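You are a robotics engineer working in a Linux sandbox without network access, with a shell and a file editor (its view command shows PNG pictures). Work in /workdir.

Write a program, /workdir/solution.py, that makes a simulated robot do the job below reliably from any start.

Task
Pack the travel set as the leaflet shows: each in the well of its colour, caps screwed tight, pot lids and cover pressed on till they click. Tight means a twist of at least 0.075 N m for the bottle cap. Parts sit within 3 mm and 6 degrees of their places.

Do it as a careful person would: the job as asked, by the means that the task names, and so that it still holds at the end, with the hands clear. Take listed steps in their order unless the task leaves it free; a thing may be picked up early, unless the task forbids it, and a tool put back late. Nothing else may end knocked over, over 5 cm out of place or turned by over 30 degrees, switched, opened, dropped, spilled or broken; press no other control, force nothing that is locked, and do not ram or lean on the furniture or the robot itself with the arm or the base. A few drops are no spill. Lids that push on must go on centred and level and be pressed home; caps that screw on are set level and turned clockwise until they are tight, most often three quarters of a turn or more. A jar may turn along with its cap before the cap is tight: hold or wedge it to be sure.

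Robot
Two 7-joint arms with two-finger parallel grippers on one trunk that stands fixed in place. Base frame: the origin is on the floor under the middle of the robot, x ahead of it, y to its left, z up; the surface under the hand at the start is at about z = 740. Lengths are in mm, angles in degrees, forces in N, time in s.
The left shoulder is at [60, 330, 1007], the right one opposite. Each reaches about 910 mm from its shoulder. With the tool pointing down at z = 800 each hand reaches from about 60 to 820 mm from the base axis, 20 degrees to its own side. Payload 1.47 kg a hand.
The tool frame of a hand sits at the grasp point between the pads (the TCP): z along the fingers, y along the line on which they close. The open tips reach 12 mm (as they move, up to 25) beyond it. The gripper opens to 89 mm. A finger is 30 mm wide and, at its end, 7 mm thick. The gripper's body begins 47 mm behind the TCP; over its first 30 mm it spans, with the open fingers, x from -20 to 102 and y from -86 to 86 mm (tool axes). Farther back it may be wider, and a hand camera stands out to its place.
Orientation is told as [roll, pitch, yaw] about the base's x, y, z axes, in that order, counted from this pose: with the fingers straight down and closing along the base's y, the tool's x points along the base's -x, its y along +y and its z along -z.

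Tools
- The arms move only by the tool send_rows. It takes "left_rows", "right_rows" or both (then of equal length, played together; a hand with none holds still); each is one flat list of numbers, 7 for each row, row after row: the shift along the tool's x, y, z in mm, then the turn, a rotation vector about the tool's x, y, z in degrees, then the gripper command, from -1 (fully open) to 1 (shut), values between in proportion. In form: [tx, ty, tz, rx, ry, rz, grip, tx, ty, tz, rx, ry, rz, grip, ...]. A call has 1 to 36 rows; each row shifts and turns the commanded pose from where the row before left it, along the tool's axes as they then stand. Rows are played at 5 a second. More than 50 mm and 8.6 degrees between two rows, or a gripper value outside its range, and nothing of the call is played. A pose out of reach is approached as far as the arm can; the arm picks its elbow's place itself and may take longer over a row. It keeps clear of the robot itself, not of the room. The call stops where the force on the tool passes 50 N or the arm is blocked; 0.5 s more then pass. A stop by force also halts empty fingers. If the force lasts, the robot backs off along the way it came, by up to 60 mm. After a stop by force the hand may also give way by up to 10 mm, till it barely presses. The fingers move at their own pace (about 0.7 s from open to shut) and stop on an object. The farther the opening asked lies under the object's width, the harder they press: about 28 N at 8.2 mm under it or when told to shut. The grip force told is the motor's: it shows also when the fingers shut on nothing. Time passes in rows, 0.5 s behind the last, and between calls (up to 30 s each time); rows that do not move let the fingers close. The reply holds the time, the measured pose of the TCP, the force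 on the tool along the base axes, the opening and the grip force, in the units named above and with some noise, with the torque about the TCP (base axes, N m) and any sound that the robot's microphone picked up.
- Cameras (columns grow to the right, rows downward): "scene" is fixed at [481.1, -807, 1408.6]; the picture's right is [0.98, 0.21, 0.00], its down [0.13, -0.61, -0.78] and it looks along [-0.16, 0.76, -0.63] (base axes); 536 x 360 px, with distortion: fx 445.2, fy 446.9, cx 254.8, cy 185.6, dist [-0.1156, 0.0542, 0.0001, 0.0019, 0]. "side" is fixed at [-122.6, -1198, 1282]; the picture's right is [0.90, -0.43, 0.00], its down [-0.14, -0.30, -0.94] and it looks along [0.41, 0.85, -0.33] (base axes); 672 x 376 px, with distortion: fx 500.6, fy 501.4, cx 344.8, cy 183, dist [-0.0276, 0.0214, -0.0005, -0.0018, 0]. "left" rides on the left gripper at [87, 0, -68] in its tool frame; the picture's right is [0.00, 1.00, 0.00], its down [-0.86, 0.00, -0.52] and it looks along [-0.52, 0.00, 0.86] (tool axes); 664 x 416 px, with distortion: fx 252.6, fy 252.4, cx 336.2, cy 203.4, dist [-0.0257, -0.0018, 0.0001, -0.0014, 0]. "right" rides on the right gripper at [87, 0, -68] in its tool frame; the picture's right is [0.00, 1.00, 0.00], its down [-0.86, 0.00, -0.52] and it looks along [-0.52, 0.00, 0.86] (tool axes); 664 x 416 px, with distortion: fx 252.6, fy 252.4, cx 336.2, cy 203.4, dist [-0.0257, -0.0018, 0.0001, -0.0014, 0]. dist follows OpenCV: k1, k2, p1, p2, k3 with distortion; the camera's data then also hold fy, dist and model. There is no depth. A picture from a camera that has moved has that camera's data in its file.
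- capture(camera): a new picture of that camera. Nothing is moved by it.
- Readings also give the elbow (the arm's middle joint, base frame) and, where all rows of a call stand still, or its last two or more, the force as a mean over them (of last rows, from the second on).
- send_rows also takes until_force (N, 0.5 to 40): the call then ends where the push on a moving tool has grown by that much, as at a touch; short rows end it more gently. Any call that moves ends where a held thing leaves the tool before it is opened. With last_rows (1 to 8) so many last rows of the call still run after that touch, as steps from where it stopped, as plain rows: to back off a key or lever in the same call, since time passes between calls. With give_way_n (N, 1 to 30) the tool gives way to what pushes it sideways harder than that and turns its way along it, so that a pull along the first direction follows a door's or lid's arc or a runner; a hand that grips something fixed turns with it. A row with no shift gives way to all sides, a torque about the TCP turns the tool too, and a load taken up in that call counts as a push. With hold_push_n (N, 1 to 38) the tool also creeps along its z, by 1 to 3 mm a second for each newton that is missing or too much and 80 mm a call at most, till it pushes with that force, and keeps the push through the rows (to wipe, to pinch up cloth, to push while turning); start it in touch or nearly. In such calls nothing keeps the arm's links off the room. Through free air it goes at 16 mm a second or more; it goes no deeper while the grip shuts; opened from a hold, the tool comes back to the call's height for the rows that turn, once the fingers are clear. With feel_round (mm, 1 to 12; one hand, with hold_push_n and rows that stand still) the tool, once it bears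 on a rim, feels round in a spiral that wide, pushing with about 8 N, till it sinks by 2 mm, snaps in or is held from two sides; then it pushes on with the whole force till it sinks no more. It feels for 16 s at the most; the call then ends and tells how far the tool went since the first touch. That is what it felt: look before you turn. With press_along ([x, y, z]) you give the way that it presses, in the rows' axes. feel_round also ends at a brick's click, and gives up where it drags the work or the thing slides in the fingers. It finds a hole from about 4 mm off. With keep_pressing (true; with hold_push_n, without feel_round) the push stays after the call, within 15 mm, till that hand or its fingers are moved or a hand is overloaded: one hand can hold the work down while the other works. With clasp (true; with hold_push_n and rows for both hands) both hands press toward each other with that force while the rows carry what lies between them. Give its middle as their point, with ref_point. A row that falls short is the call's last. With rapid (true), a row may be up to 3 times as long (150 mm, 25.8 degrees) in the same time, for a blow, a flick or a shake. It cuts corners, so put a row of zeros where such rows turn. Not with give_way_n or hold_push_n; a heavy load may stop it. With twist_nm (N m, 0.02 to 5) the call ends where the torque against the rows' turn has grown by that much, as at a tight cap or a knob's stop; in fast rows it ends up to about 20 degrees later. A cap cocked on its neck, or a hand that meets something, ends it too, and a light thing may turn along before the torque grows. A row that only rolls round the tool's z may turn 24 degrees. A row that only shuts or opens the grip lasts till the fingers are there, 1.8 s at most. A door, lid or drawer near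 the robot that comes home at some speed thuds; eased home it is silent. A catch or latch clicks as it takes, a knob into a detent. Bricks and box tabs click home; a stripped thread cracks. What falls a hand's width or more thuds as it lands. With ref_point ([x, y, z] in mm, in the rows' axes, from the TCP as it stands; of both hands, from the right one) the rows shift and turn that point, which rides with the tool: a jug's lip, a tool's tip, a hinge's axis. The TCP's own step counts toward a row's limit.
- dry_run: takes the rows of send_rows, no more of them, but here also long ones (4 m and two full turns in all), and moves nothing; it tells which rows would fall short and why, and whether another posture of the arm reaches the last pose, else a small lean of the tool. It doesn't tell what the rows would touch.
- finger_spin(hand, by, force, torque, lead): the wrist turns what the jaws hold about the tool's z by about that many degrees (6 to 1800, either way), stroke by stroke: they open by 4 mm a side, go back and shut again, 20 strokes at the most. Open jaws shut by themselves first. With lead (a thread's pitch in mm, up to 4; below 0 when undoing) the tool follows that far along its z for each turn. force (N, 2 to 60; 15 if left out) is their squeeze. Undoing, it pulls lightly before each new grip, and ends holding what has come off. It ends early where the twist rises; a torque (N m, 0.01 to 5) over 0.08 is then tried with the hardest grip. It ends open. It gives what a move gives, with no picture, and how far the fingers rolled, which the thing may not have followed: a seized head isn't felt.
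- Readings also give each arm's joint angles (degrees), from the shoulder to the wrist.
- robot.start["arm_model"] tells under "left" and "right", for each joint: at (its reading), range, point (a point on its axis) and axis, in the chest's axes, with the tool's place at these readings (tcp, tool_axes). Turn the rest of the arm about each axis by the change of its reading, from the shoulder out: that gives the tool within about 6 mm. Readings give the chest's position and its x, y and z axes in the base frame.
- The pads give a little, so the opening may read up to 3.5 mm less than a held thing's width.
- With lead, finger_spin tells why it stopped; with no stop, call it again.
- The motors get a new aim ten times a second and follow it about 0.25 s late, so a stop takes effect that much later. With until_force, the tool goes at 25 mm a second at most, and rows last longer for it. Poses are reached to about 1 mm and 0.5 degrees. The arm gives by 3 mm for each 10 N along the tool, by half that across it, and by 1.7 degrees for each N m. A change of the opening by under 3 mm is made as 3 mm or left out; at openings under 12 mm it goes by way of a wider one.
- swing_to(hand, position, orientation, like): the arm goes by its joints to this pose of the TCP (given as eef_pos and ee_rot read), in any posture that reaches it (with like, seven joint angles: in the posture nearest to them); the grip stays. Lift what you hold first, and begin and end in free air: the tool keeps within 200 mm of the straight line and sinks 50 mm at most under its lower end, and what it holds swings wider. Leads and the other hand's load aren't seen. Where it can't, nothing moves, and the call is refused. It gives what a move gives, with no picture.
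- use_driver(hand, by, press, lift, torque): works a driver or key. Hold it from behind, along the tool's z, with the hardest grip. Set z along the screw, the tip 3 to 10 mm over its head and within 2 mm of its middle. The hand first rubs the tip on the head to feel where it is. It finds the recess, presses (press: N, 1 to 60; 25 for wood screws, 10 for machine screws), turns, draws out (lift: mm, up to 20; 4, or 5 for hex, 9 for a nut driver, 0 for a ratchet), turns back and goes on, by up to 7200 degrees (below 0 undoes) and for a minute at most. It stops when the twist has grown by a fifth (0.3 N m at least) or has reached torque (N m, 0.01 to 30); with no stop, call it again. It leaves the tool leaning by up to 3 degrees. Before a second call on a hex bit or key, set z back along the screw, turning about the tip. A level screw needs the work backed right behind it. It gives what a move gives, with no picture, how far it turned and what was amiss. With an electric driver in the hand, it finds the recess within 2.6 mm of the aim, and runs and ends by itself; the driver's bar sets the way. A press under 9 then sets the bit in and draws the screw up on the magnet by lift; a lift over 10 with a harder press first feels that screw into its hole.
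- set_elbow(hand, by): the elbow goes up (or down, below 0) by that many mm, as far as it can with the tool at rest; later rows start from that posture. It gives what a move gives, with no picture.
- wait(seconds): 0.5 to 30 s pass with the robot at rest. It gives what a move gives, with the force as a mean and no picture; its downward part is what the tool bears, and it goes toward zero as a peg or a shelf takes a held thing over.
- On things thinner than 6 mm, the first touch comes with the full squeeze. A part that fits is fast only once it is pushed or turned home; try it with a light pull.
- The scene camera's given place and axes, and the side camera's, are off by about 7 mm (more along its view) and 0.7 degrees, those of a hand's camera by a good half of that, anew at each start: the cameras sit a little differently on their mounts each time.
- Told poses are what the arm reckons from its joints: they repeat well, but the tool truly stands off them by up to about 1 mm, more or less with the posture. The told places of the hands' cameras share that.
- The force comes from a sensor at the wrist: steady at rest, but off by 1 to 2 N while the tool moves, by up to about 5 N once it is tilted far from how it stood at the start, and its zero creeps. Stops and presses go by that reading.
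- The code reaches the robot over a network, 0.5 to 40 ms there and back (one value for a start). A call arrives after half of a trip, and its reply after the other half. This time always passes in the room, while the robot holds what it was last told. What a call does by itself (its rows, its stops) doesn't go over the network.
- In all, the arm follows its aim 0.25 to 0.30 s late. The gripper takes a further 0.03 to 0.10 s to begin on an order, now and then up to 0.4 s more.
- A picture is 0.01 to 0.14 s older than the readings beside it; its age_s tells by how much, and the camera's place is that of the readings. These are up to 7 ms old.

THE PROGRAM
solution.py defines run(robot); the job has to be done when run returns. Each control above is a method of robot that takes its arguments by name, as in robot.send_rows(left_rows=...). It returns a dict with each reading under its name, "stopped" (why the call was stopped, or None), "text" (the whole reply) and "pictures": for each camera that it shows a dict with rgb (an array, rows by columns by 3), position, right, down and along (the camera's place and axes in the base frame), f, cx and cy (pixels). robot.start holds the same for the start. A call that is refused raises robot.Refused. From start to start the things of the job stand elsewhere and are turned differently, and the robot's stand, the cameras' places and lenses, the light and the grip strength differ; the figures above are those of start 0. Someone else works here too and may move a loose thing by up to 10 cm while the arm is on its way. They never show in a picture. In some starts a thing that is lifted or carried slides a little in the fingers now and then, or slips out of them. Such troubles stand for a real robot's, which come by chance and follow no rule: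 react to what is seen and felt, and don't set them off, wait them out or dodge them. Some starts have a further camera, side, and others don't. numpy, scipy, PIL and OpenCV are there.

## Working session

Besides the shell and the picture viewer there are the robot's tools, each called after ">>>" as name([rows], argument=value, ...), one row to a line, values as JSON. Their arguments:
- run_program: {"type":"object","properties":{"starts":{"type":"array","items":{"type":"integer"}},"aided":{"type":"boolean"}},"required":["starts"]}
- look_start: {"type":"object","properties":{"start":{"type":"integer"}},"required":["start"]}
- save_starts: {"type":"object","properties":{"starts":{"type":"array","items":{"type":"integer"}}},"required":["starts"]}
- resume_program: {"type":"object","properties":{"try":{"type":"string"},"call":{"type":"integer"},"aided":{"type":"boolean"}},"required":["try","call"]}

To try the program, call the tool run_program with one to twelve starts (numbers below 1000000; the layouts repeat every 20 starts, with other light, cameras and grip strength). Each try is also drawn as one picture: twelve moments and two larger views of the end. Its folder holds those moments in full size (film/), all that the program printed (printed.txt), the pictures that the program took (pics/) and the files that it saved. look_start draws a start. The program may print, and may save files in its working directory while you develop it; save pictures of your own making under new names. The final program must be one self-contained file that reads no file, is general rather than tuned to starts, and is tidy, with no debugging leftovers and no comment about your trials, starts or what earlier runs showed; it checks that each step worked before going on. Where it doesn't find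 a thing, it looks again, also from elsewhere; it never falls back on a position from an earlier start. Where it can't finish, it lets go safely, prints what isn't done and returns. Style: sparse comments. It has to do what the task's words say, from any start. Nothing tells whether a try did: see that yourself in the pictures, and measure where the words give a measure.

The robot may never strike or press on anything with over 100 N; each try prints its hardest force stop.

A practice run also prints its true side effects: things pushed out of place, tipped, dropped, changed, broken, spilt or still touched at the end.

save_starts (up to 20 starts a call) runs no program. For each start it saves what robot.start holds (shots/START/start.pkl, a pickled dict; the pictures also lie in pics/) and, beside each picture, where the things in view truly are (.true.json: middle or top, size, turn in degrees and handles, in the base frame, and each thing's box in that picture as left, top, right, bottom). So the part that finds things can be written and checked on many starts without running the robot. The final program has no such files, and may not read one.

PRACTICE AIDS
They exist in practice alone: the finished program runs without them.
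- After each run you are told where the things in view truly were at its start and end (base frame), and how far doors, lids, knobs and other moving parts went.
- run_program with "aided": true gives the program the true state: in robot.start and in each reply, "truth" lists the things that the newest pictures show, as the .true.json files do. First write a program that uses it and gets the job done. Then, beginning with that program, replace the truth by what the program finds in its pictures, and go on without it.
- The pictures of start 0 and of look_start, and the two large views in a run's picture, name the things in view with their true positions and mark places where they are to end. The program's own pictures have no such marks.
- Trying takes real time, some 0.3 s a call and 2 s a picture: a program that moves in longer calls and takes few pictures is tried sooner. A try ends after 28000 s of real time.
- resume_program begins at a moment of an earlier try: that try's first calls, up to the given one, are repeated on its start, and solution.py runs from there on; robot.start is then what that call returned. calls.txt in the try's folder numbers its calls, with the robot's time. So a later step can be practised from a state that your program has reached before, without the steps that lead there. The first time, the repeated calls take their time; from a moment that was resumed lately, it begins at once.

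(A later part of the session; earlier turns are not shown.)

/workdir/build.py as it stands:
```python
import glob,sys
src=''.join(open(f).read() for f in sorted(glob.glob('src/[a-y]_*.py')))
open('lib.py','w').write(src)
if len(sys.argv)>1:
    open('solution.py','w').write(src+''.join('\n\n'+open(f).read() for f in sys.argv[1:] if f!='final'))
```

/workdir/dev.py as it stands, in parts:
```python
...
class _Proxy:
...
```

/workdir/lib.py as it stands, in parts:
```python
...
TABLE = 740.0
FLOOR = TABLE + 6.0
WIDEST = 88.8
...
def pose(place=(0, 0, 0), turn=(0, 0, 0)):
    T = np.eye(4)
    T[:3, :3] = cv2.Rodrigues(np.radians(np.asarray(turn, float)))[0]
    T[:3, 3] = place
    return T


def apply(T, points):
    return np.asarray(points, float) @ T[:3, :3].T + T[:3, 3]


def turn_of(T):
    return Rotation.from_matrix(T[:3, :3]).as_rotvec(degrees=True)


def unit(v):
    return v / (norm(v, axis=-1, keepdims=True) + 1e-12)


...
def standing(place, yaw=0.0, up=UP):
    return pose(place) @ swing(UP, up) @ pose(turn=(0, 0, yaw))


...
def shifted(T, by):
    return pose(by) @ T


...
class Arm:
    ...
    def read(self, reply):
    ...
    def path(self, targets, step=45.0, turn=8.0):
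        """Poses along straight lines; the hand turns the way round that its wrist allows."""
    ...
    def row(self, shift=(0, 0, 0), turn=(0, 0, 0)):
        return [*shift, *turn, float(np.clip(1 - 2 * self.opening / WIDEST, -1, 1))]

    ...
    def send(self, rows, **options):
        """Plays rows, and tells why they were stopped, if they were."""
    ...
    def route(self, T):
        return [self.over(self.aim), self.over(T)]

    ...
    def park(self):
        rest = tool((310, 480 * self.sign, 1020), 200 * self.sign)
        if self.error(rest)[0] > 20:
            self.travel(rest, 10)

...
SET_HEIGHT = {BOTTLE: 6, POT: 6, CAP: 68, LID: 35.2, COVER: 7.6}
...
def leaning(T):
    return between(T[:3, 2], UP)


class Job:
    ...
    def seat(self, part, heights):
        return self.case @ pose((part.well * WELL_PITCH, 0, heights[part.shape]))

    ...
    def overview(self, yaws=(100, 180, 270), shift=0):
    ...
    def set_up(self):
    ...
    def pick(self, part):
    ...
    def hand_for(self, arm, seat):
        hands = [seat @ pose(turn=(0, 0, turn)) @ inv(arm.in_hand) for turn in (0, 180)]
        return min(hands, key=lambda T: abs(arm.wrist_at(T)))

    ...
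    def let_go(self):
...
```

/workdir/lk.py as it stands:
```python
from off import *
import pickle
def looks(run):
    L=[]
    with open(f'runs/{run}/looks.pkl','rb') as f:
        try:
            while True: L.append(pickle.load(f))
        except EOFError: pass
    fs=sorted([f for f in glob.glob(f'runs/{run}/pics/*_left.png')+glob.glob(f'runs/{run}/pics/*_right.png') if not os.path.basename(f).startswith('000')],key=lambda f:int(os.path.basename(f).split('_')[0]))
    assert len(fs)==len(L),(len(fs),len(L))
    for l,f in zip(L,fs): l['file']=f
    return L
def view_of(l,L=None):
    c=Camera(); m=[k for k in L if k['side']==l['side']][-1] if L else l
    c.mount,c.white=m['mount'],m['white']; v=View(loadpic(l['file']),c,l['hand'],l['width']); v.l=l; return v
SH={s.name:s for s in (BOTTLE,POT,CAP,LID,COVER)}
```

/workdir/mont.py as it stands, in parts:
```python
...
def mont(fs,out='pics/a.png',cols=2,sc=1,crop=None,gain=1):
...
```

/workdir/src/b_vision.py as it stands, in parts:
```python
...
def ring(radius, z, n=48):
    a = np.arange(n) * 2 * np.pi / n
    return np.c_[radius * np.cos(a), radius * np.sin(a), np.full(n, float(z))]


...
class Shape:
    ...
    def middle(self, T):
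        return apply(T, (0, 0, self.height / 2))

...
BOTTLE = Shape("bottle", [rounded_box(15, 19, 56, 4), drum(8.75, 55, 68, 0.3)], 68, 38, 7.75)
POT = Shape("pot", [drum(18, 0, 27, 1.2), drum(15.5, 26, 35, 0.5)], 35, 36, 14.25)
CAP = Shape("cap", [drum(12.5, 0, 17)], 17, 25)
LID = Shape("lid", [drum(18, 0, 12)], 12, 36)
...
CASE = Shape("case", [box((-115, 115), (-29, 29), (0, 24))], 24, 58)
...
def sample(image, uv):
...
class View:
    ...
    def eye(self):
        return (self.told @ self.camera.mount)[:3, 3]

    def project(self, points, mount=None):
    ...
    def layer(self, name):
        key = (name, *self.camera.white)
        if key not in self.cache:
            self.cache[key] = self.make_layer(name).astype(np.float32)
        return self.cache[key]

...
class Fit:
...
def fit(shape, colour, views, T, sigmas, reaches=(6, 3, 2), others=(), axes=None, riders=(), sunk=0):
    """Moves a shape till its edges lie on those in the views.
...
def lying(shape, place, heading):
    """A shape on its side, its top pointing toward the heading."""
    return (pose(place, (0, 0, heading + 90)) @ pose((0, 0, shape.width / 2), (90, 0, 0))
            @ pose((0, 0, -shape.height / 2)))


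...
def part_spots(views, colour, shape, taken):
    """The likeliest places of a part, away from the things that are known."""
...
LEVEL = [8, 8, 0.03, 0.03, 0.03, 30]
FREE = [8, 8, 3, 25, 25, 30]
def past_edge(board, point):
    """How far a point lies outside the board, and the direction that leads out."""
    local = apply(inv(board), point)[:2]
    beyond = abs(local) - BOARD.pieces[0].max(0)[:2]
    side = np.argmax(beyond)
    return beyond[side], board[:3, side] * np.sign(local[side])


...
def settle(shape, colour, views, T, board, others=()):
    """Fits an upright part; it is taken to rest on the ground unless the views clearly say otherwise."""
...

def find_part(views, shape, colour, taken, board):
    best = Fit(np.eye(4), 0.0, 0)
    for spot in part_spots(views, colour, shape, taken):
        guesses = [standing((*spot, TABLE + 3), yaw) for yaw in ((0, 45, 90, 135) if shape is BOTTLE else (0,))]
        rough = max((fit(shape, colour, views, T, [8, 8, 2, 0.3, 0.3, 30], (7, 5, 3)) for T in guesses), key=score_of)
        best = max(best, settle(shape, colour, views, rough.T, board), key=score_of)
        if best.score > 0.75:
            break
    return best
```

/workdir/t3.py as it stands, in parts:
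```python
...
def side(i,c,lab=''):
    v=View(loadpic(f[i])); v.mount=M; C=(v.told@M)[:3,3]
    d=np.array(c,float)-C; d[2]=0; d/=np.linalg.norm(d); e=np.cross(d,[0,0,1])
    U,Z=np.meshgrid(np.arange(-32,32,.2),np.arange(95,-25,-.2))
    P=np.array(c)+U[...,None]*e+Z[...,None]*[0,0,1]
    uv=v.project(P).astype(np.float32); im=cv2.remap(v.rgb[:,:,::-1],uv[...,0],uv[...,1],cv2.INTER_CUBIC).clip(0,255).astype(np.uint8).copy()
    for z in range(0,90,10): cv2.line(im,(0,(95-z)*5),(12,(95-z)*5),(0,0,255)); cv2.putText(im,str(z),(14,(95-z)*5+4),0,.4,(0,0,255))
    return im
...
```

```bash
cd /workdir && awk '$1>=100 && $1<=108' runs/023_start3/calls_full.txt | cut -c1-330; grep -A6 "^\[10[0-4] " runs/023_start3/log.txt | sed 's/  */ /g' | cut -c1-150 | head -14; awk '$1>=441 && $1<=444' runs/023_start6/calls_full.txt | cut -c1-200; awk '$1>=410 && $1<=413' runs/023_start14/calls_full.txt | cut -c1-200; grep -h "TRUE held" runs/023*/log.txt | awk '{print}' | sed 's/  */ /g' | python -c "
import sys,re
import numpy as np
for l in sys.stdin:
    m=re.search(r'off \[(.*)\] tilt (\d+)',l); v=np.array(m[1].split(),float)
    if np.abs(v).max()>1.8 or int(m[2])>1: print(l.strip())
"
```

```text
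100 send_rows left feel<w<pick [372.9, 77.8, 800.8] [-0.3, 0.0, 174.9] F[0.5, 0.3, 0.3] M[-0.04, 0.06, 0.01] w44.1 f0.0 j[-64.9, -19.7, 105.8, 141.1, 31.4, 37.8, 10.8]  
101 send_rows left grip<take<w [373.0, 77.9, 800.9] [-0.3, 0.0, 174.9] F[0.7, 0.3, 0.3] M[-0.01, 0.08, 0.01] w30.3 f26.8 j[-64.9, -19.7, 105.7, 141.1, 31.4, 37.9, 10.8]  
102 capture left _lk<learn_hold<pick 
103 send_rows left move<pick<pack [372.5, 78.1, 821.1] [-0.3, 0.0, 174.9] F[0.2, 0.3, -0.5] M[-0.04, 0.02, 0.0] w30.3 f28.0 j[-56.8, -17.8, 96.7, 140.9, 27.4, 40.5, 13.5]  
104 send_rows left move<travel<see_case [428.0, 57.9, 900.1] [0.0, -0.1, 174.8] F[0.3, 0.0, -0.1] M[0.0, 0.02, 0.0] w0.0 f22.9 j[-64.7, -15.4, 97.9, 125.0, 18.9, 54.4, 17.0] stopped in row 4 (left hand): the held thing left the tool; the commanded pose is now the measured one 
105 send_rows left grip<let_go<work [428.3, 57.9, 899.8] [0.0, -0.1, 174.7] F[0.0, 0.2, -0.2] M[-0.03, -0.01, 0.0] w9.9 f0.1 j[-64.8, -15.5, 98.0, 125.1, 19.0, 54.3, 16.8]  
106 send_rows left move<rise<let_go [428.3, 57.9, 899.8] [0.0, -0.1, 174.7] F[-0.1, 0.1, -0.4] M[-0.01, -0.03, 0.01] w9.9 f0.0 j[-64.8, -15.5, 98.0, 125.1, 19.0, 54.3, 16.8]  
107 send_rows right grip<let_go<work [307.9, -479.7, 1020.0] [-0.1, 0.1, 159.8] F[0.4, 0.6, 0.3] M[-0.1, 0.07, 0.0] w50.1 f0.0 j[11.4, -45.8, -31.0, 140.0, -21.8, 81.9, 12.1]  
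108 send_rows right move<rise<let_go [307.9, -479.7, 1020.0] [-0.1, 0.1, 159.8] F[0.2, 0.6, 0.3] M[-0.1, 0.05, 0.0] w50.1 f0.0 j[11.4, -45.8, -31.0, 140.0, -21.8, 81.9, 12.1]  
[100 136s] feel pick left [372.9 77.8 800.8] left -1.9 off [-0. 0.3] [0.5 0.3 0.3]
[101 138s] take pink bottle left w30.3 yaw 175 j7 10.8 [-0.1 0. 20.9]
[102 138s] TRUE held pink bottle off [ 0. 0. -0.] tilt 0 est 0
[102 138s] fit learn_hold pink bottle 1 [371.9 78.4 780. ] y84.9 t0.3 d [-1.1 -0.2 -0. ] [ 0. 0. -0.] s0.81 n82
[104 141s] stop ['move', 'travel', 'see_case'] stopped in row 4 (left hand): the held thing left the tool; the commanded pose is now the measured one 
[104 141s] TROUBLE the pink bottle slipped out of the fingers
[113 153s] TRUE new travel bottle [399.0, 114.0, 761.0] tilt 90
[134 173s] fit measure_case case 8 [455.4 -41. 758. ] y-95.3 t0.0 d [ 0.1 0. -0. ] [-0. 0. -0.] s0.98 n1867
[134 173s] fit measure_case case 8 [455.4 -41. 758. ] y-95.3 t0.0 d [ 0.1 0. -0. ] [-0. 0. -0.] s0.98 n1867
[134 173s] fit find_at_seat pink bottle 8 [462.3 47.1 798.4] y-95.3 t4.3 d [-1. 2.9 12.4] [-3.8 -1.9 0.1] s0.35 n120
[134 173s] fit find_at_seat pink bottle 8 [462.4 44.8 799.8] y-94.9 t2.3 d [-0.9 0.6 -4.2] [ 1.5 -1.8 0.4] s0.34 n118
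[134 173s] found pink bottle None
441 send_rows right feel<w<pick [262.8, -4.3, 786.6] [-0.2, -0.1, -116.5] F[0.5, -0.4, 0.6] M[0.06, 0.08, 0.0] w49.9 f0.0 j[44.1, 4.4, 13.7, 146.7, -1.8, 29.2, -4.2]  
442 send_rows right feel<w<pick [262.6, -2.8, 773.1] [-0.2, -0.1, -116.5] F[-0.1, 0.0, 0.9] M[0.0, -0.01, 0.0] w49.9 f0.1 j[44.2, 7.0, 13.4, 146.6, -3.2, 26.7, -3.1]  
443 send_rows right grip<take<w [262.6, -2.8, 773.3] [-0.2, -0.1, -115.9] F[0.1, 0.1, 1.0] M[-0.02, 0.02, 0.01] w0.0 f19.7 j[44.2, 7.0, 13.5, 146.6, -3.2, 26.7, -3.6]  
444 send_rows left grip<let_go<work [310.3, 480.7, 1019.4] [0.1, 0.3, -160.2] F[0.9, -1.0, 0.1] M[0.15, 0.14, -0.01] w55.5 f0.0 j[-14.2, -38.6, -13.1, 141.0, -8.2, 76.7, -2.8]  
410 send_rows right feel<w<pick [511.2, 50.0, 788.0] [13.0, -10.1, -97.7] F[0.3, 0.4, 0.2] M[-0.02, 0.04, -0.01] w49.9 f0.0 j[43.4, 36.0, 2.0, 98.1, -23.8, 48.4, -22.2]  
411 send_rows right feel<w<pick [515.0, 47.3, 775.8] [13.0, -10.1, -97.7] F[0.3, 0.2, 0.1] M[0.02, 0.03, 0.0] w49.9 f0.0 j[44.8, 37.4, -0.3, 98.0, -22.6, 46.7, -23.1]  
412 send_rows right grip<take<w [514.4, 49.4, 779.7] [13.1, -10.0, -97.7] F[-2.5, 1.2, 7.1] M[-0.05, 0.1, -0.03] w0.0 f22.5 j[44.9, 37.1, -0.2, 97.9, -22.6, 47.0, -23.0]  
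413 send_rows left grip<let_go<work [311.0, 479.9, 1021.1] [0.0, -0.3, -160.0] F[-0.8, 0.4, 0.1] M[-0.06, -0.12, 0.0] w44.7 f0.1 j[-129.9, 70.9, 133.9, 135.5, -44.2, 103.2, 38.9]  
[437 672s] TRUE held purple lid off [-0.2 0.3 -0.3] tilt 18 est 21
[509 773s] TRUE held cover off [ 0. 0.2 -1.9] tilt 0 est 0
[118 169s] TRUE held pink cap off [-0.1 -0.2 -0.3] tilt 23 est 27
[212 324s] TRUE held blue cap off [ 1.5 -0. 0.2] tilt 25 est 25
[449 688s] TRUE held yellow lid off [ 0.9 -0.2 0.1] tilt 14 est 16
[59 81s] TRUE held pink bottle off [ 1.5 -0.2 3.5] tilt 0 est 0
[70 100s] TRUE held pink bottle off [0.3 0.3 4.2] tilt 0 est 0
[329 489s] TRUE held green cap off [-0.6 0.4 -0.2] tilt 20 est 21
[448 673s] TRUE held purple pot off [-0.9 -0. 0. ] tilt 13 est 15
[513 763s] TRUE held purple lid off [-1.2 0.2 0.2] tilt 12 est 16
[263 397s] TRUE held green cap off [ 0.3 0.2 -3.4] tilt 0 est 0
[557 826s] TRUE held cover off [-0.4 0. -1.9] tilt 0 est 0
[197 292s] TRUE held blue cap off [-2.3 0.2 -0.5] tilt 0 est 0
```

```bash
cd /workdir && cat > v7.py <<'EOF'
from lk import *
import sys
res={}
for run in sorted(glob.glob('runs/023_*')):
    run=run[5:]; L=looks(run); ref=None
    for l in L:
        if l['held']=='None' or l['who'] not in('learn_hold','see_case'): continue
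        name=l['held'].split(); sh=SH[name[-1]]; col=name[0] if len(name)>1 else None
        v=view_of(l); 
        if l['who']=='learn_hold': ih=l['in_hand']
        T=l['hand']@ih
        f=fit(sh,col,[v],T,[4,0.1,4,0.03,3,0.03],(6,3,2,1),axes=l['hand'])
        ray=unit(sh.middle(T)-v.eye)@l['hand'][:3,:3]; perp=np.cross([0,1,0],ray)
        m=sh.middle(inv(l['hand'])@f.T); t=turn_of(inv(l['hand'])@f.T@inv(ih))[1]
        tr=min((t for t in l['truth'] if t['name'].endswith(sh.name)),key=lambda t:norm(sh.middle(T)-t['centre']))
        mt=apply(inv(l['hand']),tr['centre'])
        if l['who']=='learn_hold': ref=(m,t,mt,f.score)
        else:
            d=m-ref[0]; res.setdefault(sh.name,[]).append((d@perp,d@ray,t-ref[1],f.score))
            if abs(d@perp)>1.2 or abs(d@ray)>2.5 or abs(t-ref[1])>3: print(run,l['call'],l['held'],'perp %.1f ray %.1f tilt %.1f'%res[sh.name][-1][:3],d.round(1),'true',(mt-ref[2]).round(1),f"s{ref[3]:.2f}>{f.score:.2f}")
for k,r in res.items():
    r=np.array(r); print(k,len(r),'med',np.median(r,0).round(2),'p90abs',np.percentile(abs(r),90,axis=0).round(2))
EOF
python v7.py; grep -h "TRUE new" runs/023_start{6,14}/log.txt | head
```

```text
023_start11 122 pink cap perp 0.4 ray 2.8 tilt -0.7 [-1.7  0.   2.3] true [ 0.4 -0.4  0.6] s0.95>0.95
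023_start11 196 blue cap perp 0.8 ray 3.0 tilt -0.0 [-1.5  0.   2.7] true [ 0.5 -0.6  0.4] s0.92>0.97
023_start11 462 purple lid perp 0.1 ray 2.6 tilt -0.9 [-1.8  0.1  2. ] true [-0.   0.4  0. ] s0.92>0.99
023_start14 78 blue bottle perp 0.1 ray 2.7 tilt 0.8 [-1.8 -0.1  2.1] true [-0.6 -0.  -0.4] s0.95>0.77
023_start14 144 pink cap perp 0.7 ray 5.9 tilt 0.4 [-3.5  0.   4.8] true [ 0.8 -0.1  1. ] s0.89>0.97
023_start14 237 blue cap perp 0.6 ray 3.1 tilt 0.0 [-1.7  0.   2.7] true [1.1 0.2 0.7] s0.84>1.00
023_start3 59 pink bottle perp 2.1 ray 2.0 tilt -0.7 [0.1 0.1 2.9] true [0.4 0.3 3.5] s0.93>0.95
023_start4 70 pink bottle perp 3.1 ray 1.5 tilt -1.0 [ 1.1 -0.1  3.2] true [0.1 0.5 4.2] s0.84>0.96
023_start4 182 pink cap perp -0.2 ray 3.3 tilt -0.5 [-2.5  0.   2.2] true [0.  0.2 0.1] s0.89>0.98
023_start4 429 yellow pot perp -0.1 ray -0.0 tilt -3.9 [-0.  -0.3 -0.1] true [-0.2 -1.  -0.4] s1.00>0.67
023_start4 538 purple lid perp -0.2 ray 2.8 tilt -1.9 [-2.2  0.1  1.8] true [-0.1  0.9 -0.3] s0.92>0.92
023_start5 120 pink cap perp 0.2 ray 5.0 tilt -0.7 [-3.3 -0.   3.7] true [-0.4 -1.1  0.4] s0.89>0.95
023_start5 263 green cap perp -2.6 ray -0.3 tilt -0.3 [-1.7  0.  -2. ] true [-0.1  0.8 -2.9] s0.82>0.92
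023_start5 309 green cap perp 0.2 ray 2.6 tilt -0.8 [-1.7  0.1  2. ] true [-0.5  0.2  1.1] s0.92>0.92
023_start5 403 purple pot perp -0.1 ray 2.7 tilt 0.7 [-1.9 -0.   1.9] true [-0.1 -1.   0.6] s0.81>0.69
023_start5 462 purple lid perp 0.2 ray 3.1 tilt -1.0 [-2.  -0.   2.4] true [ 0.6 -0.3 -0. ] s0.83>0.98
023_start6 360 yellow pot perp -0.1 ray 1.9 tilt -4.3 [-1.4  0.1  1.4] true [ 0.1 -0.2 -1.1] s0.79>0.52
023_start6 531 cover perp -1.6 ray 0.7 tilt -1.7 [-1.6  0.2 -0.8] true [-0.6  0.4 -0.1] s0.64>0.86
023_start6 589 cover perp 1.5 ray 0.6 tilt 1.1 [ 0.5 -0.2  1.6] true [ 0.1 -0.1  0.9] s0.79>0.78
023_start7 204 blue cap perp 0.5 ray 2.5 tilt 1.1 [-1.3 -0.1  2.2] true [-0.4 -0.3  0.5] s0.97>1.00
023_start8 191 blue cap perp -0.2 ray 2.7 tilt -0.6 [-2.  -0.1  1.8] true [ 0.4 -0.4 -0.1] s0.95>1.00
023_start8 337 yellow pot perp 1.4 ray 5.6 tilt -2.2 [-2.8 -0.2  5. ] true [-0.8 -0.   0.2] s0.95>0.53
023_start8 359 purple pot perp -0.4 ray -0.9 tilt -5.6 [ 0.3 -0.  -0.9] true [-0.6  0.6  0.1] s0.75>0.64
bottle 24 med [0.05 0.23 0.26 0.92] p90abs [0.37 1.99 0.81 0.97]
cap 22 med [ 0.17  2.2  -0.13  0.95] p90abs [0.7  3.28 1.11 1.  ]
pot 14 med [0.12 0.75 0.26 0.68] p90abs [0.58 2.62 4.22 0.81]
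lid 14 med [ 0.    1.57 -0.86  0.98] p90abs [0.46 2.76 2.21 1.  ]
cover 8 med [ 0.37  0.39 -0.16  0.84] p90abs [1.55 0.63 1.26 0.91]
[452 675s]    TRUE new pot lid [267.0, -85.0, 752.0] tilt 0
[543 795s]    TRUE new case cover [299.0, -65.0, 786.0] tilt 0
[598 879s]    TRUE new case cover [410.0, -64.0, 793.0] tilt 0
[129 187s]    TRUE new bottle cap [360.0, -165.0, 754.0] tilt 0
[423 653s]    TRUE new pot lid [538.0, 43.0, 750.0] tilt 15
[459 705s]    TRUE new pot lid [360.0, -115.0, 752.0] tilt 0
[575 868s]    TRUE new case cover [451.0, -110.0, 793.0] tilt 0
```

```bash
cd /workdir
cat > t11.py <<'EOF'
def run(robot):
    robot=_Proxy(robot); J=Job(robot); J.set_up()
    rng=np.random.default_rng(int(abs(J.case[0,3]*7+J.case[1,3]*13)))
    for part in J.parts:
        try:
            J.pick(part)
        except Trouble as t:
            print(t); J.let_go(); continue
        arm=part.arm
        hand=J.hand_for(arm,J.seat(part,SET_HEIGHT))
        rows=arm.rows(arm.path(arm.route(hand)))
        k=int(rng.integers(1,max(len(rows)-1,2)))
        for r in rows[k:]: r[6]=1-2*(arm.width+8)/WIDEST
        arm.part=None; arm.send(rows[:k+3]); arm.opening=WIDEST; arm.send([arm.row()]*8)
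        part.T=None
    J.overview(); J.overview((290,210,130,50),70)
    for a in J.arms: a.park()
    o=robot.capture(camera='scene'); tr=o['truth']; tr=tr['things'] if isinstance(tr,dict) else tr
    print([(t['name'].split()[-1],t['centre'],t['tilt']) for t in tr if t['name'].split()[-1] in ('cap','lid','pot','bottle','cover')])
EOF
python build.py dev.py t11.py
```

```text
(no output)
```

>>> run_program(starts=[7,11,8], aided=true)

```text
start 7: the program ran to its end; ended at 333 s after 232 calls; force stops 0; side effects: ts pink lid on the floor; picture: runs/024_start7/film.png
truly, at the start (base frame, mm): travel case middle [405.0, 69.0, 758.0], turned -86.0 degrees; travel bottle middle [315.0, -14.0, 780.0], turned -169.0 degrees; cream pot middle [247.0, 182.0, 763.0], turned 83.0 degrees; travel bottle middle [323.0, 95.0, 780.0], turned -90.0 degrees; cream pot middle [393.0, -149.0, 757.0], turned 157.0 degrees; travel bottle middle [323.0, 35.0, 780.0], turned -90.0 degrees; bottle cap middle [259.0, -64.0, 754.0], turned 96.0 degrees; pot lid middle [248.0, 247.0, 746.0], turned -10.0 degrees; bottle cap middle [245.0, -201.0, 748.0], turned -36.0 degrees; pot lid middle [237.0, 102.0, 752.0], turned 33.0 degrees; bottle cap middle [357.0, 241.0, 748.0], turned -61.0 degrees; case cover middle [490.0, 35.0, 786.0], turned -90.0 degrees; travel leaflet middle [696.0, -48.0, 873.0], turned -78.0 degrees; black work board middle [378.0, 35.0, 743.0], turned -90.0 degrees; yellow t-shirt middle [332.0, -452.0, 763.0], its own corners (two of the hem, then the upper outer ends) [[243.0, -472.0, 742.0], [313.0, -531.0, 755.0], [387.0, -540.0, 751.0], [297.0, -351.0, 741.0]], the middle of its top edge [439.0, -485.0, 754.0], 24% lying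 open; folded white t-shirt middle [568.0, -464.0, 770.0], turned -89.0 degrees
truly, at the end (base frame, mm): travel case middle [415.0, 71.0, 758.0], turned -81.0 degrees; travel bottle middle [369.0, -27.0, 761.0], turned 115.0 degrees; cream pot middle [340.0, 141.0, 763.0], turned 100.0 degrees; travel bottle middle [321.0, 56.0, 761.0], turned 124.0 degrees; cream pot middle [400.0, -135.0, 757.0], turned 158.0 degrees; travel bottle middle [323.0, -43.0, 761.0], turned 103.0 degrees; bottle cap middle [376.0, -230.0, 8.0], turned -17.0 degrees; pot lid middle [355.0, 200.0, 749.0], turned -58.0 degrees; bottle cap middle [224.0, -240.0, 748.0], turned -14.0 degrees; pot lid middle [322.0, 68.0, 782.0], turned 15.0 degrees; bottle cap middle [405.0, 67.0, 764.0], turned -81.0 degrees; case cover middle [490.0, 35.0, 786.0], turned -90.0 degrees; yellow t-shirt middle [332.0, -452.0, 763.0], its own corners (two of the hem, then the upper outer ends) [[243.0, -472.0, 742.0], [313.0, -531.0, 755.0], [387.0, -540.0, 751.0], [297.0, -351.0, 741.0]], the middle of its top edge [439.0, -485.0, 754.0], 24% lying open; folded white t-shirt middle [568.0, -464.0, 770.0], turned -89.0 degrees; folded teal t-shirt middle [574.0, -458.0, 750.0], turned -91.0 degrees
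[('bottle', [369.0, -27.0, 761.0], 90), ('pot', [340.0, 141.0, 763.0], 0), ('bottle', [321.0, 56.0, 761.0], 90), ('pot', [400.0, -135.0, 757.0], 0), ('bottle', [323.0, -43.0, 761.0], 90), ('cap', [376.0, -230.0, 8.0], 0), ('lid', [355.0, 200.0, 749.0], 169), ('cap', [224.0, -240.0, 748.0], 180), ('lid', [322.0, 68.0, 782.0], 0), ('cap', [405.0, 67.0, 764.0], 90), ('cover', [490.0, 35.0, 786.0], 0)]

start 11: the program ran to its end; ended at 315 s after 225 calls; force stops 0; side effects: none; picture: runs/024_start11/film.png
truly, at the start (base frame, mm): travel case middle [403.0, -121.0, 758.0], turned -89.0 degrees; travel bottle middle [415.0, -342.0, 774.0], turned -42.0 degrees; cream pot middle [264.0, 90.0, 757.0], turned 128.0 degrees; travel bottle middle [332.0, -143.0, 780.0], turned -96.0 degrees; cream pot middle [300.0, -335.0, 757.0], turned 95.0 degrees; travel bottle middle [428.0, -269.0, 780.0], turned -106.0 degrees; bottle cap middle [241.0, -6.0, 754.0], turned -14.0 degrees; pot lid middle [406.0, 109.0, 746.0], turned -1.0 degrees; bottle cap middle [258.0, -212.0, 754.0], turned 32.0 degrees; pot lid middle [403.0, 32.0, 751.0], turned -83.0 degrees; bottle cap middle [322.0, -3.0, 754.0], turned -107.0 degrees; case cover middle [490.0, -120.0, 786.0], turned -89.0 degrees; travel leaflet middle [669.0, -35.0, 873.0], turned -87.0 degrees; black work board middle [378.0, -121.0, 743.0], turned -89.0 degrees
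truly, at the end (base frame, mm): travel case middle [403.0, -121.0, 758.0], turned -89.0 degrees; travel bottle middle [360.0, -286.0, 759.0], turned -89.0 degrees; cream pot middle [281.0, 86.0, 757.0], turned 126.0 degrees; travel bottle middle [334.0, -144.0, 780.0], turned -96.0 degrees; cream pot middle [306.0, -213.0, 763.0], turned -11.0 degrees; travel bottle middle [431.0, -265.0, 780.0], turned -106.0 degrees; bottle cap middle [308.0, -55.0, 754.0], turned -51.0 degrees; pot lid middle [405.0, 94.0, 746.0], turned -5.0 degrees; bottle cap middle [314.0, -175.0, 754.0], turned 24.0 degrees; pot lid middle [401.0, -41.0, 768.0], turned 78.0 degrees; bottle cap middle [322.0, -3.0, 754.0], turned -97.0 degrees; case cover middle [490.0, -120.0, 786.0], turned -89.0 degrees; yellow t-shirt middle [332.0, -602.0, 763.0], its own corners (two of the hem, then the upper outer ends) [[243.0, -622.0, 742.0], [313.0, -681.0, 755.0], [388.0, -690.0, 751.0], [297.0, -501.0, 741.0]], the middle of its top edge [439.0, -635.0, 754.0], 24% lying open; folded white t-shirt middle [568.0, -614.0, 770.0], turned -89.0 degrees; folded teal t-shirt middle [575.0, -608.0, 750.0], turned -91.0 degrees
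the green bottle isn't where it was
[('bottle', [360.0, -286.0, 759.0], 96), ('pot', [281.0, 86.0, 757.0], 0), ('bottle', [334.0, -144.0, 780.0], 0), ('pot', [306.0, -213.0, 763.0], 180), ('bottle', [431.0, -265.0, 780.0], 0), ('cap', [308.0, -55.0, 754.0], 180), ('lid', [405.0, 94.0, 746.0], 0), ('cap', [314.0, -175.0, 754.0], 0), ('lid', [401.0, -41.0, 768.0], 140), ('cap', [322.0, -3.0, 754.0], 0), ('cover', [490.0, -120.0, 786.0], 0)]

start 8: the program ran to its end; ended at 338 s after 233 calls; force stops 0; side effects: none; picture: runs/024_start8/film.png
truly, at the start (base frame, mm): travel case middle [453.0, -65.0, 758.0], turned -90.0 degrees; travel bottle middle [496.0, -286.0, 774.0], turned 93.0 degrees; cream pot middle [355.0, 12.0, 763.0], turned -76.0 degrees; travel bottle middle [341.0, -112.0, 780.0], turned 81.0 degrees; cream pot middle [343.0, -202.0, 763.0], turned 111.0 degrees; travel bottle middle [400.0, -279.0, 774.0], turned 34.0 degrees; bottle cap middle [289.0, -283.0, 748.0], turned -179.0 degrees; pot lid middle [313.0, 146.0, 746.0], turned -21.0 degrees; bottle cap middle [294.0, -187.0, 754.0], turned 93.0 degrees; pot lid middle [302.0, -16.0, 752.0], turned 87.0 degrees; bottle cap middle [444.0, 142.0, 748.0], turned -112.0 degrees; case cover middle [562.0, -33.0, 775.0], turned 91.0 degrees; black work board middle [428.0, -65.0, 743.0], turned -90.0 degrees; yellow t-shirt middle [382.0, -552.0, 763.0], its own corners (two of the hem, then the upper outer ends) [[293.0, -572.0, 742.0], [363.0, -631.0, 755.0], [438.0, -640.0, 751.0], [347.0, -451.0, 741.0]], the middle of its top edge [489.0, -585.0, 754.0], 24% lying open; folded white t-shirt middle [618.0, -564.0, 770.0], turned -89.0 degrees; folded teal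 t-shirt middle [624.0, -558.0, 750.0], turned -91.0 degrees
truly, at the end (base frame, mm): travel case middle [453.0, -62.0, 758.0], turned -89.0 degrees; travel bottle middle [468.0, -249.0, 755.0], turned -129.0 degrees; cream pot middle [404.0, 5.0, 763.0], turned -96.0 degrees; travel bottle middle [341.0, -111.0, 780.0], turned 82.0 degrees; cream pot middle [404.0, -164.0, 764.0], turned -94.0 degrees; travel bottle middle [409.0, -218.0, 765.0], turned 169.0 degrees; bottle cap middle [293.0, -126.0, 758.0], turned -138.0 degrees; pot lid middle [285.0, 95.0, 749.0], turned -3.0 degrees; bottle cap middle [395.0, -112.0, 754.0], turned 140.0 degrees; pot lid middle [378.0, -70.0, 752.0], turned 62.0 degrees; bottle cap middle [450.0, -100.0, 760.0], turned 168.0 degrees; case cover middle [562.0, -33.0, 775.0], turned 91.0 degrees; yellow t-shirt middle [382.0, -552.0, 763.0], its own corners (two of the hem, then the upper outer ends) [[293.0, -572.0, 742.0], [363.0, -631.0, 755.0], [438.0, -640.0, 751.0], [347.0, -451.0, 741.0]], the middle of its top edge [489.0, -585.0, 754.0], 24% lying open; folded white t-shirt middle [618.0, -564.0, 770.0], turned -89.0 degrees; folded teal t-shirt middle [624.0, -558.0, 750.0], turned -91.0 degrees
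[('bottle', [468.0, -249.0, 755.0], 90), ('pot', [404.0, 5.0, 763.0], 0), ('bottle', [341.0, -111.0, 780.0], 0), ('pot', [404.0, -164.0, 764.0], 90), ('bottle', [409.0, -218.0, 765.0], 90), ('cap', [293.0, -126.0, 758.0], 87), ('lid', [285.0, 95.0, 749.0], 11), ('cap', [395.0, -112.0, 754.0], 0), ('lid', [378.0, -70.0, 752.0], 180), ('cap', [450.0, -100.0, 760.0], 180), ('cover', [562.0, -33.0, 775.0], 90)]
```

```bash
cd /workdir && cat > v8.py <<'EOF'
from lk import *
ims=[]
for run,i in (('024_start7',-13),('024_start11',-10),('024_start8',-10)):
    L=looks(run); v=view_of(L[i]); c=v.project(L[i]['case'][:3,3]+[-70,0,0]).astype(int)
    ims.append(np.pad(v.raw[:,:,::-1],((200,200),(200,200),(0,0)))[c[1]+200-85:c[1]+200+85,c[0]+200-190:c[0]+200+190])
mont(ims,cols=1,sc=2.8,gain=1.3)
EOF
python v8.py
```

```text
(no output)
```

View /workdir/pics/a.png

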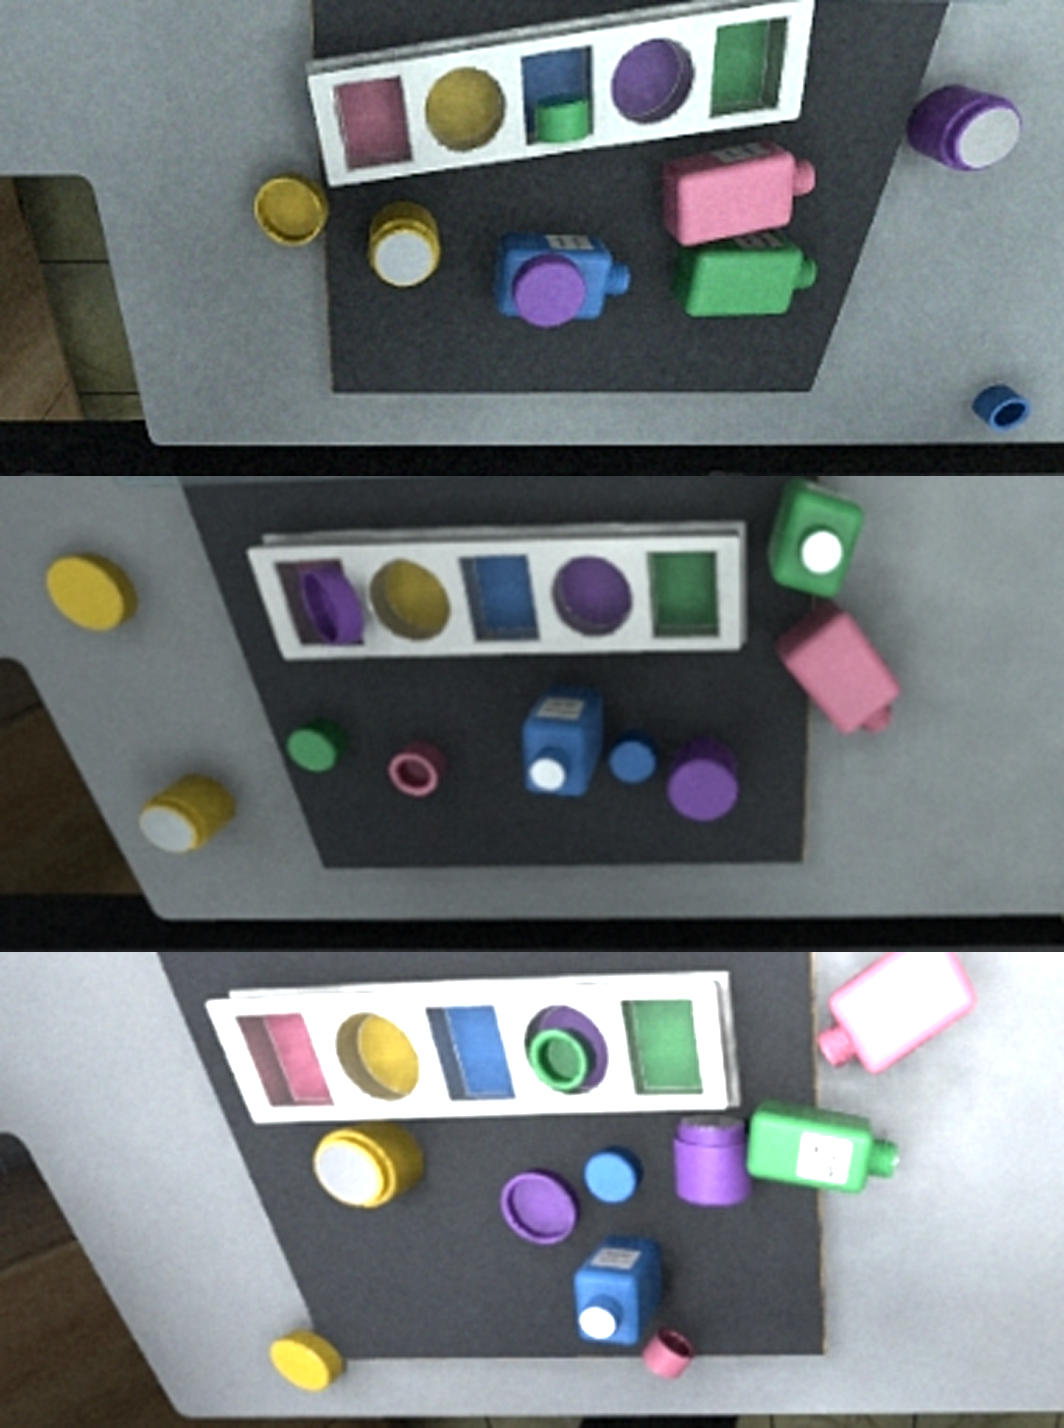

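```bash
cd /workdir && python - <<'EOF'
def between_(f,a,b,new):
    s=open(f).read(); i=s.index(a); j=s.index(b,i) if b else len(s); open(f,'w').write(s[:i]+new+s[j:])
V='src/b_vision.py'
between_(V,'def find_part(',None,'''def turned_over(shape, T):
    return T @ pose((0, 0, shape.height), (180, 0, 0))


def fallen(shape, colour, views, spot, board):
    """Fits a part that lies on its side or stands on its head."""
    ground = FLOOR if past_edge(board, (*spot, FLOOR))[0] < 0 else TABLE
    guesses = [lying(shape, (*spot, ground), heading) for heading in range(0, 360 if shape.foil else 180, 30)]
    if shape is BOTTLE:
        guesses += [shifted(T @ pose(turn=(0, 0, 90)), (0, 0, -4)) for T in guesses]
    if shape is POT:
        guesses.append(turned_over(POT, standing((*spot, ground))))
    rough = sorted((fit(shape, colour, views, T, LEVEL, (9, 6, 3)) for T in guesses), key=score_of)
    level = max((fit(shape, colour, views, found.T, LEVEL, (4, 3, 2)) for found in rough[-3:]), key=score_of)
    free = max((fit(shape, colour, views, found.T, FREE, (7, 5, 3, 2)) for found in rough[-3:]), key=score_of)
    return free if free.score > level.score + 0.08 else level


def unevenness(shape, views, T):
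    """How unevenly lit the top face is, in the views that face it; the hollow of a cap or lid shows so."""
    face = apply(T, np.vstack([ring(r, shape.height, 24) for r in np.linspace(2, shape.width / 2 - 2.5, 6)]))
    spreads = []
    for view in views:
        uv = view.project(face)
        if unit(view.eye - face[0]) @ T[:3, 2] > 0.45 and sample(view.free, uv).all():
            low, middle, high = np.percentile(sample(view.layer("light"), uv), (10, 50, 90))
            spreads.append((high - low) / middle)
    return np.median(spreads) if spreads else np.nan


def find_part(views, shape, colour, taken, board):
    best, spots = Fit(np.eye(4), 0.0, 0), part_spots(views, colour, shape, taken)
    for spot in spots:
        guesses = [standing((*spot, TABLE + 3), yaw) for yaw in ((0, 45, 90, 135) if shape is BOTTLE else (0,))]
        rough = max((fit(shape, colour, views, T, [8, 8, 2, 0.3, 0.3, 30], (7, 5, 3)) for T in guesses), key=score_of)
        best = max(best, settle(shape, colour, views, rough.T, board), key=score_of)
        if best.score > 0.85:
            break
    else:
        other = max((fallen(shape, colour, views, spot, board) for spot in spots), key=score_of, default=best)
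        best = other if other.score > best.score + 0.05 else best
    return best
''')
EOF
python build.py; cat > v9.py <<'EOF'
from lk import *
import sys
from multiprocessing import Pool
def one(a):
    run,sl=a; L=looks(run); Ls=L[sl]; vs=[view_of(l,L) for l in Ls]; tr=[t for l in Ls for t in l['truth']]; board=L[-1]['board']; case=Ls[-1]['case'] if Ls[-1]['case'] is not None else [l for l in L if l['case'] is not None][0]['case']
    out=[f"{run} {len(vs)}"]
    for col,shs in (('pink',(BOTTLE,CAP)),('blue',(BOTTLE,CAP)),('green',(BOTTLE,CAP)),('yellow',(POT,LID)),('purple',(POT,LID))):
        taken=[(CASE,case)]; o=[]
        for sh in shs:
            t0=time.time(); f=find_part(vs,sh,col,taken,board); taken.append((sh,f.T))
            c=sh.middle(f.T); t=min((t for t in tr if t['name'].endswith(sh.name)),key=lambda t:norm(c-t['centre']))
            u='' if sh.foil else f" u{unevenness(sh,vs,f.T):.2f}/{unevenness(sh,vs,turned_over(sh,f.T)):.2f}"
            o.append(f"{col} {sh.name} e{norm(c-t['centre']):.1f} t{leaning(f.T):.0f}/{t['tilt']} s{f.score:.2f}{u} {time.time()-t0:.0f}s")
        out.append('   '+' | '.join(o))
    return '\n'.join(out)
if __name__=='__main__':
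    with Pool(6) as p:
        for r in p.map(one,[(f'024_start{s}',sl) for s in (7,11,8) for sl in (slice(-14,-8),slice(-8,None))]): print(r)
EOF
nproc; OMP_NUM_THREADS=1 python v9.py
```

```text
2
024_start7 6
   pink bottle e12.2 t90/90 s0.78 18s | pink cap e305.1 t90/90 s0.36 u0.17/nan 3s
   blue bottle e26.1 t114/90 s0.46 21s | blue cap e1.0 t0/180 s1.00 u1.20/nan 0s
   green bottle e1.5 t85/90 s0.72 19s | green cap e338.9 t90/90 s0.52 unan/nan 2s
   yellow pot e0.9 t0/0 s0.97 1s | yellow lid e1.4 t11/169 s0.92 u0.33/nan 0s
   purple pot e76.3 t171/0 s0.98 7s | purple lid e218.2 t10/0 s0.75 u0.65/nan 2s
024_start7 8
   pink bottle e12.3 t90/90 s0.79 25s | pink cap e100.7 t90/90 s0.33 u0.20/0.12 5s
   blue bottle e19.8 t124/90 s0.39 26s | blue cap e1.3 t0/180 s0.99 u1.41/nan 0s
   green bottle e0.5 t90/90 s0.72 16s | green cap e153.7 t90/90 s0.36 u0.06/nan 2s
   yellow pot e0.8 t0/0 s0.97 1s | yellow lid e1.2 t11/169 s0.96 u0.35/nan 0s
   purple pot e1.1 t0/0 s0.96 1s | purple lid e6.9 t113/0 s0.83 unan/0.21 2s
024_start11 6
   pink bottle e1.3 t97/96 s0.93 19s | pink cap e1.3 t0/180 s1.00 u1.22/nan 0s
   blue bottle e0.5 t0/0 s0.93 1s | blue cap e1.0 t0/0 s0.73 u0.07/nan 4s
   green bottle e0.3 t0/0 s0.82 20s | green cap e1.1 t0/0 s0.98 u0.04/nan 0s
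   yellow pot e1.2 t0/0 s0.96 1s | yellow lid e0.3 t0/0 s1.00 u0.03/nan 0s
   purple pot e1.3 t180/180 s0.98 12s | purple lid e200.2 t64/140 s0.67 u0.15/nan 3s
024_start11 8
   pink bottle e1.1 t97/96 s0.85 23s | pink cap e1.4 t0/180 s1.00 u1.29/nan 1s
   blue bottle e0.6 t0/0 s0.98 2s | blue cap e0.6 t0/0 s0.84 u0.06/nan 7s
   green bottle e0.2 t0/0 s0.85 25s | green cap e0.9 t0/0 s0.99 u0.06/nan 1s
   yellow pot e1.3 t0/0 s0.99 2s | yellow lid e0.6 t0/0 s0.95 u0.04/nan 0s
   purple pot e0.7 t180/180 s1.00 9s | purple lid e197.6 t17/140 s0.90 u0.04/nan 0s
024_start8 6
   pink bottle e12.3 t90/90 s0.81 20s | pink cap e0.7 t90/87 s0.97 u0.69/nan 3s
   blue bottle e0.9 t0/0 s0.96 1s | blue cap e0.9 t0/0 s0.97 u0.06/nan 0s
   green bottle e1.7 t89/90 s0.90 15s | green cap e814.5 t0/87 s0.00 u0.03/nan 0s
   yellow pot e0.7 t0/0 s0.95 1s | yellow lid e0.8 t13/11 s0.95 u0.03/nan 0s
   purple pot e0.5 t90/90 s0.97 13s | purple lid e0.8 t0/180 s0.81 u0.39/nan 5s
024_start8 8
   pink bottle e0.2 t90/90 s0.81 24s | pink cap e0.4 t6/87 s0.88 u0.24/nan 1s
   blue bottle e0.6 t0/0 s0.97 2s | blue cap e1.0 t0/0 s0.95 u0.05/nan 0s
   green bottle e3.4 t91/90 s0.75 18s | green cap e84.2 t96/0 s0.49 u1.06/nan 4s
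   yellow pot e0.8 t0/0 s0.89 3s | yellow lid e0.9 t14/11 s0.94 u0.03/nan 1s
   purple pot e0.4 t90/90 s0.86 13s | purple lid e1.3 t0/180 s0.81 u0.41/nan 4s
```

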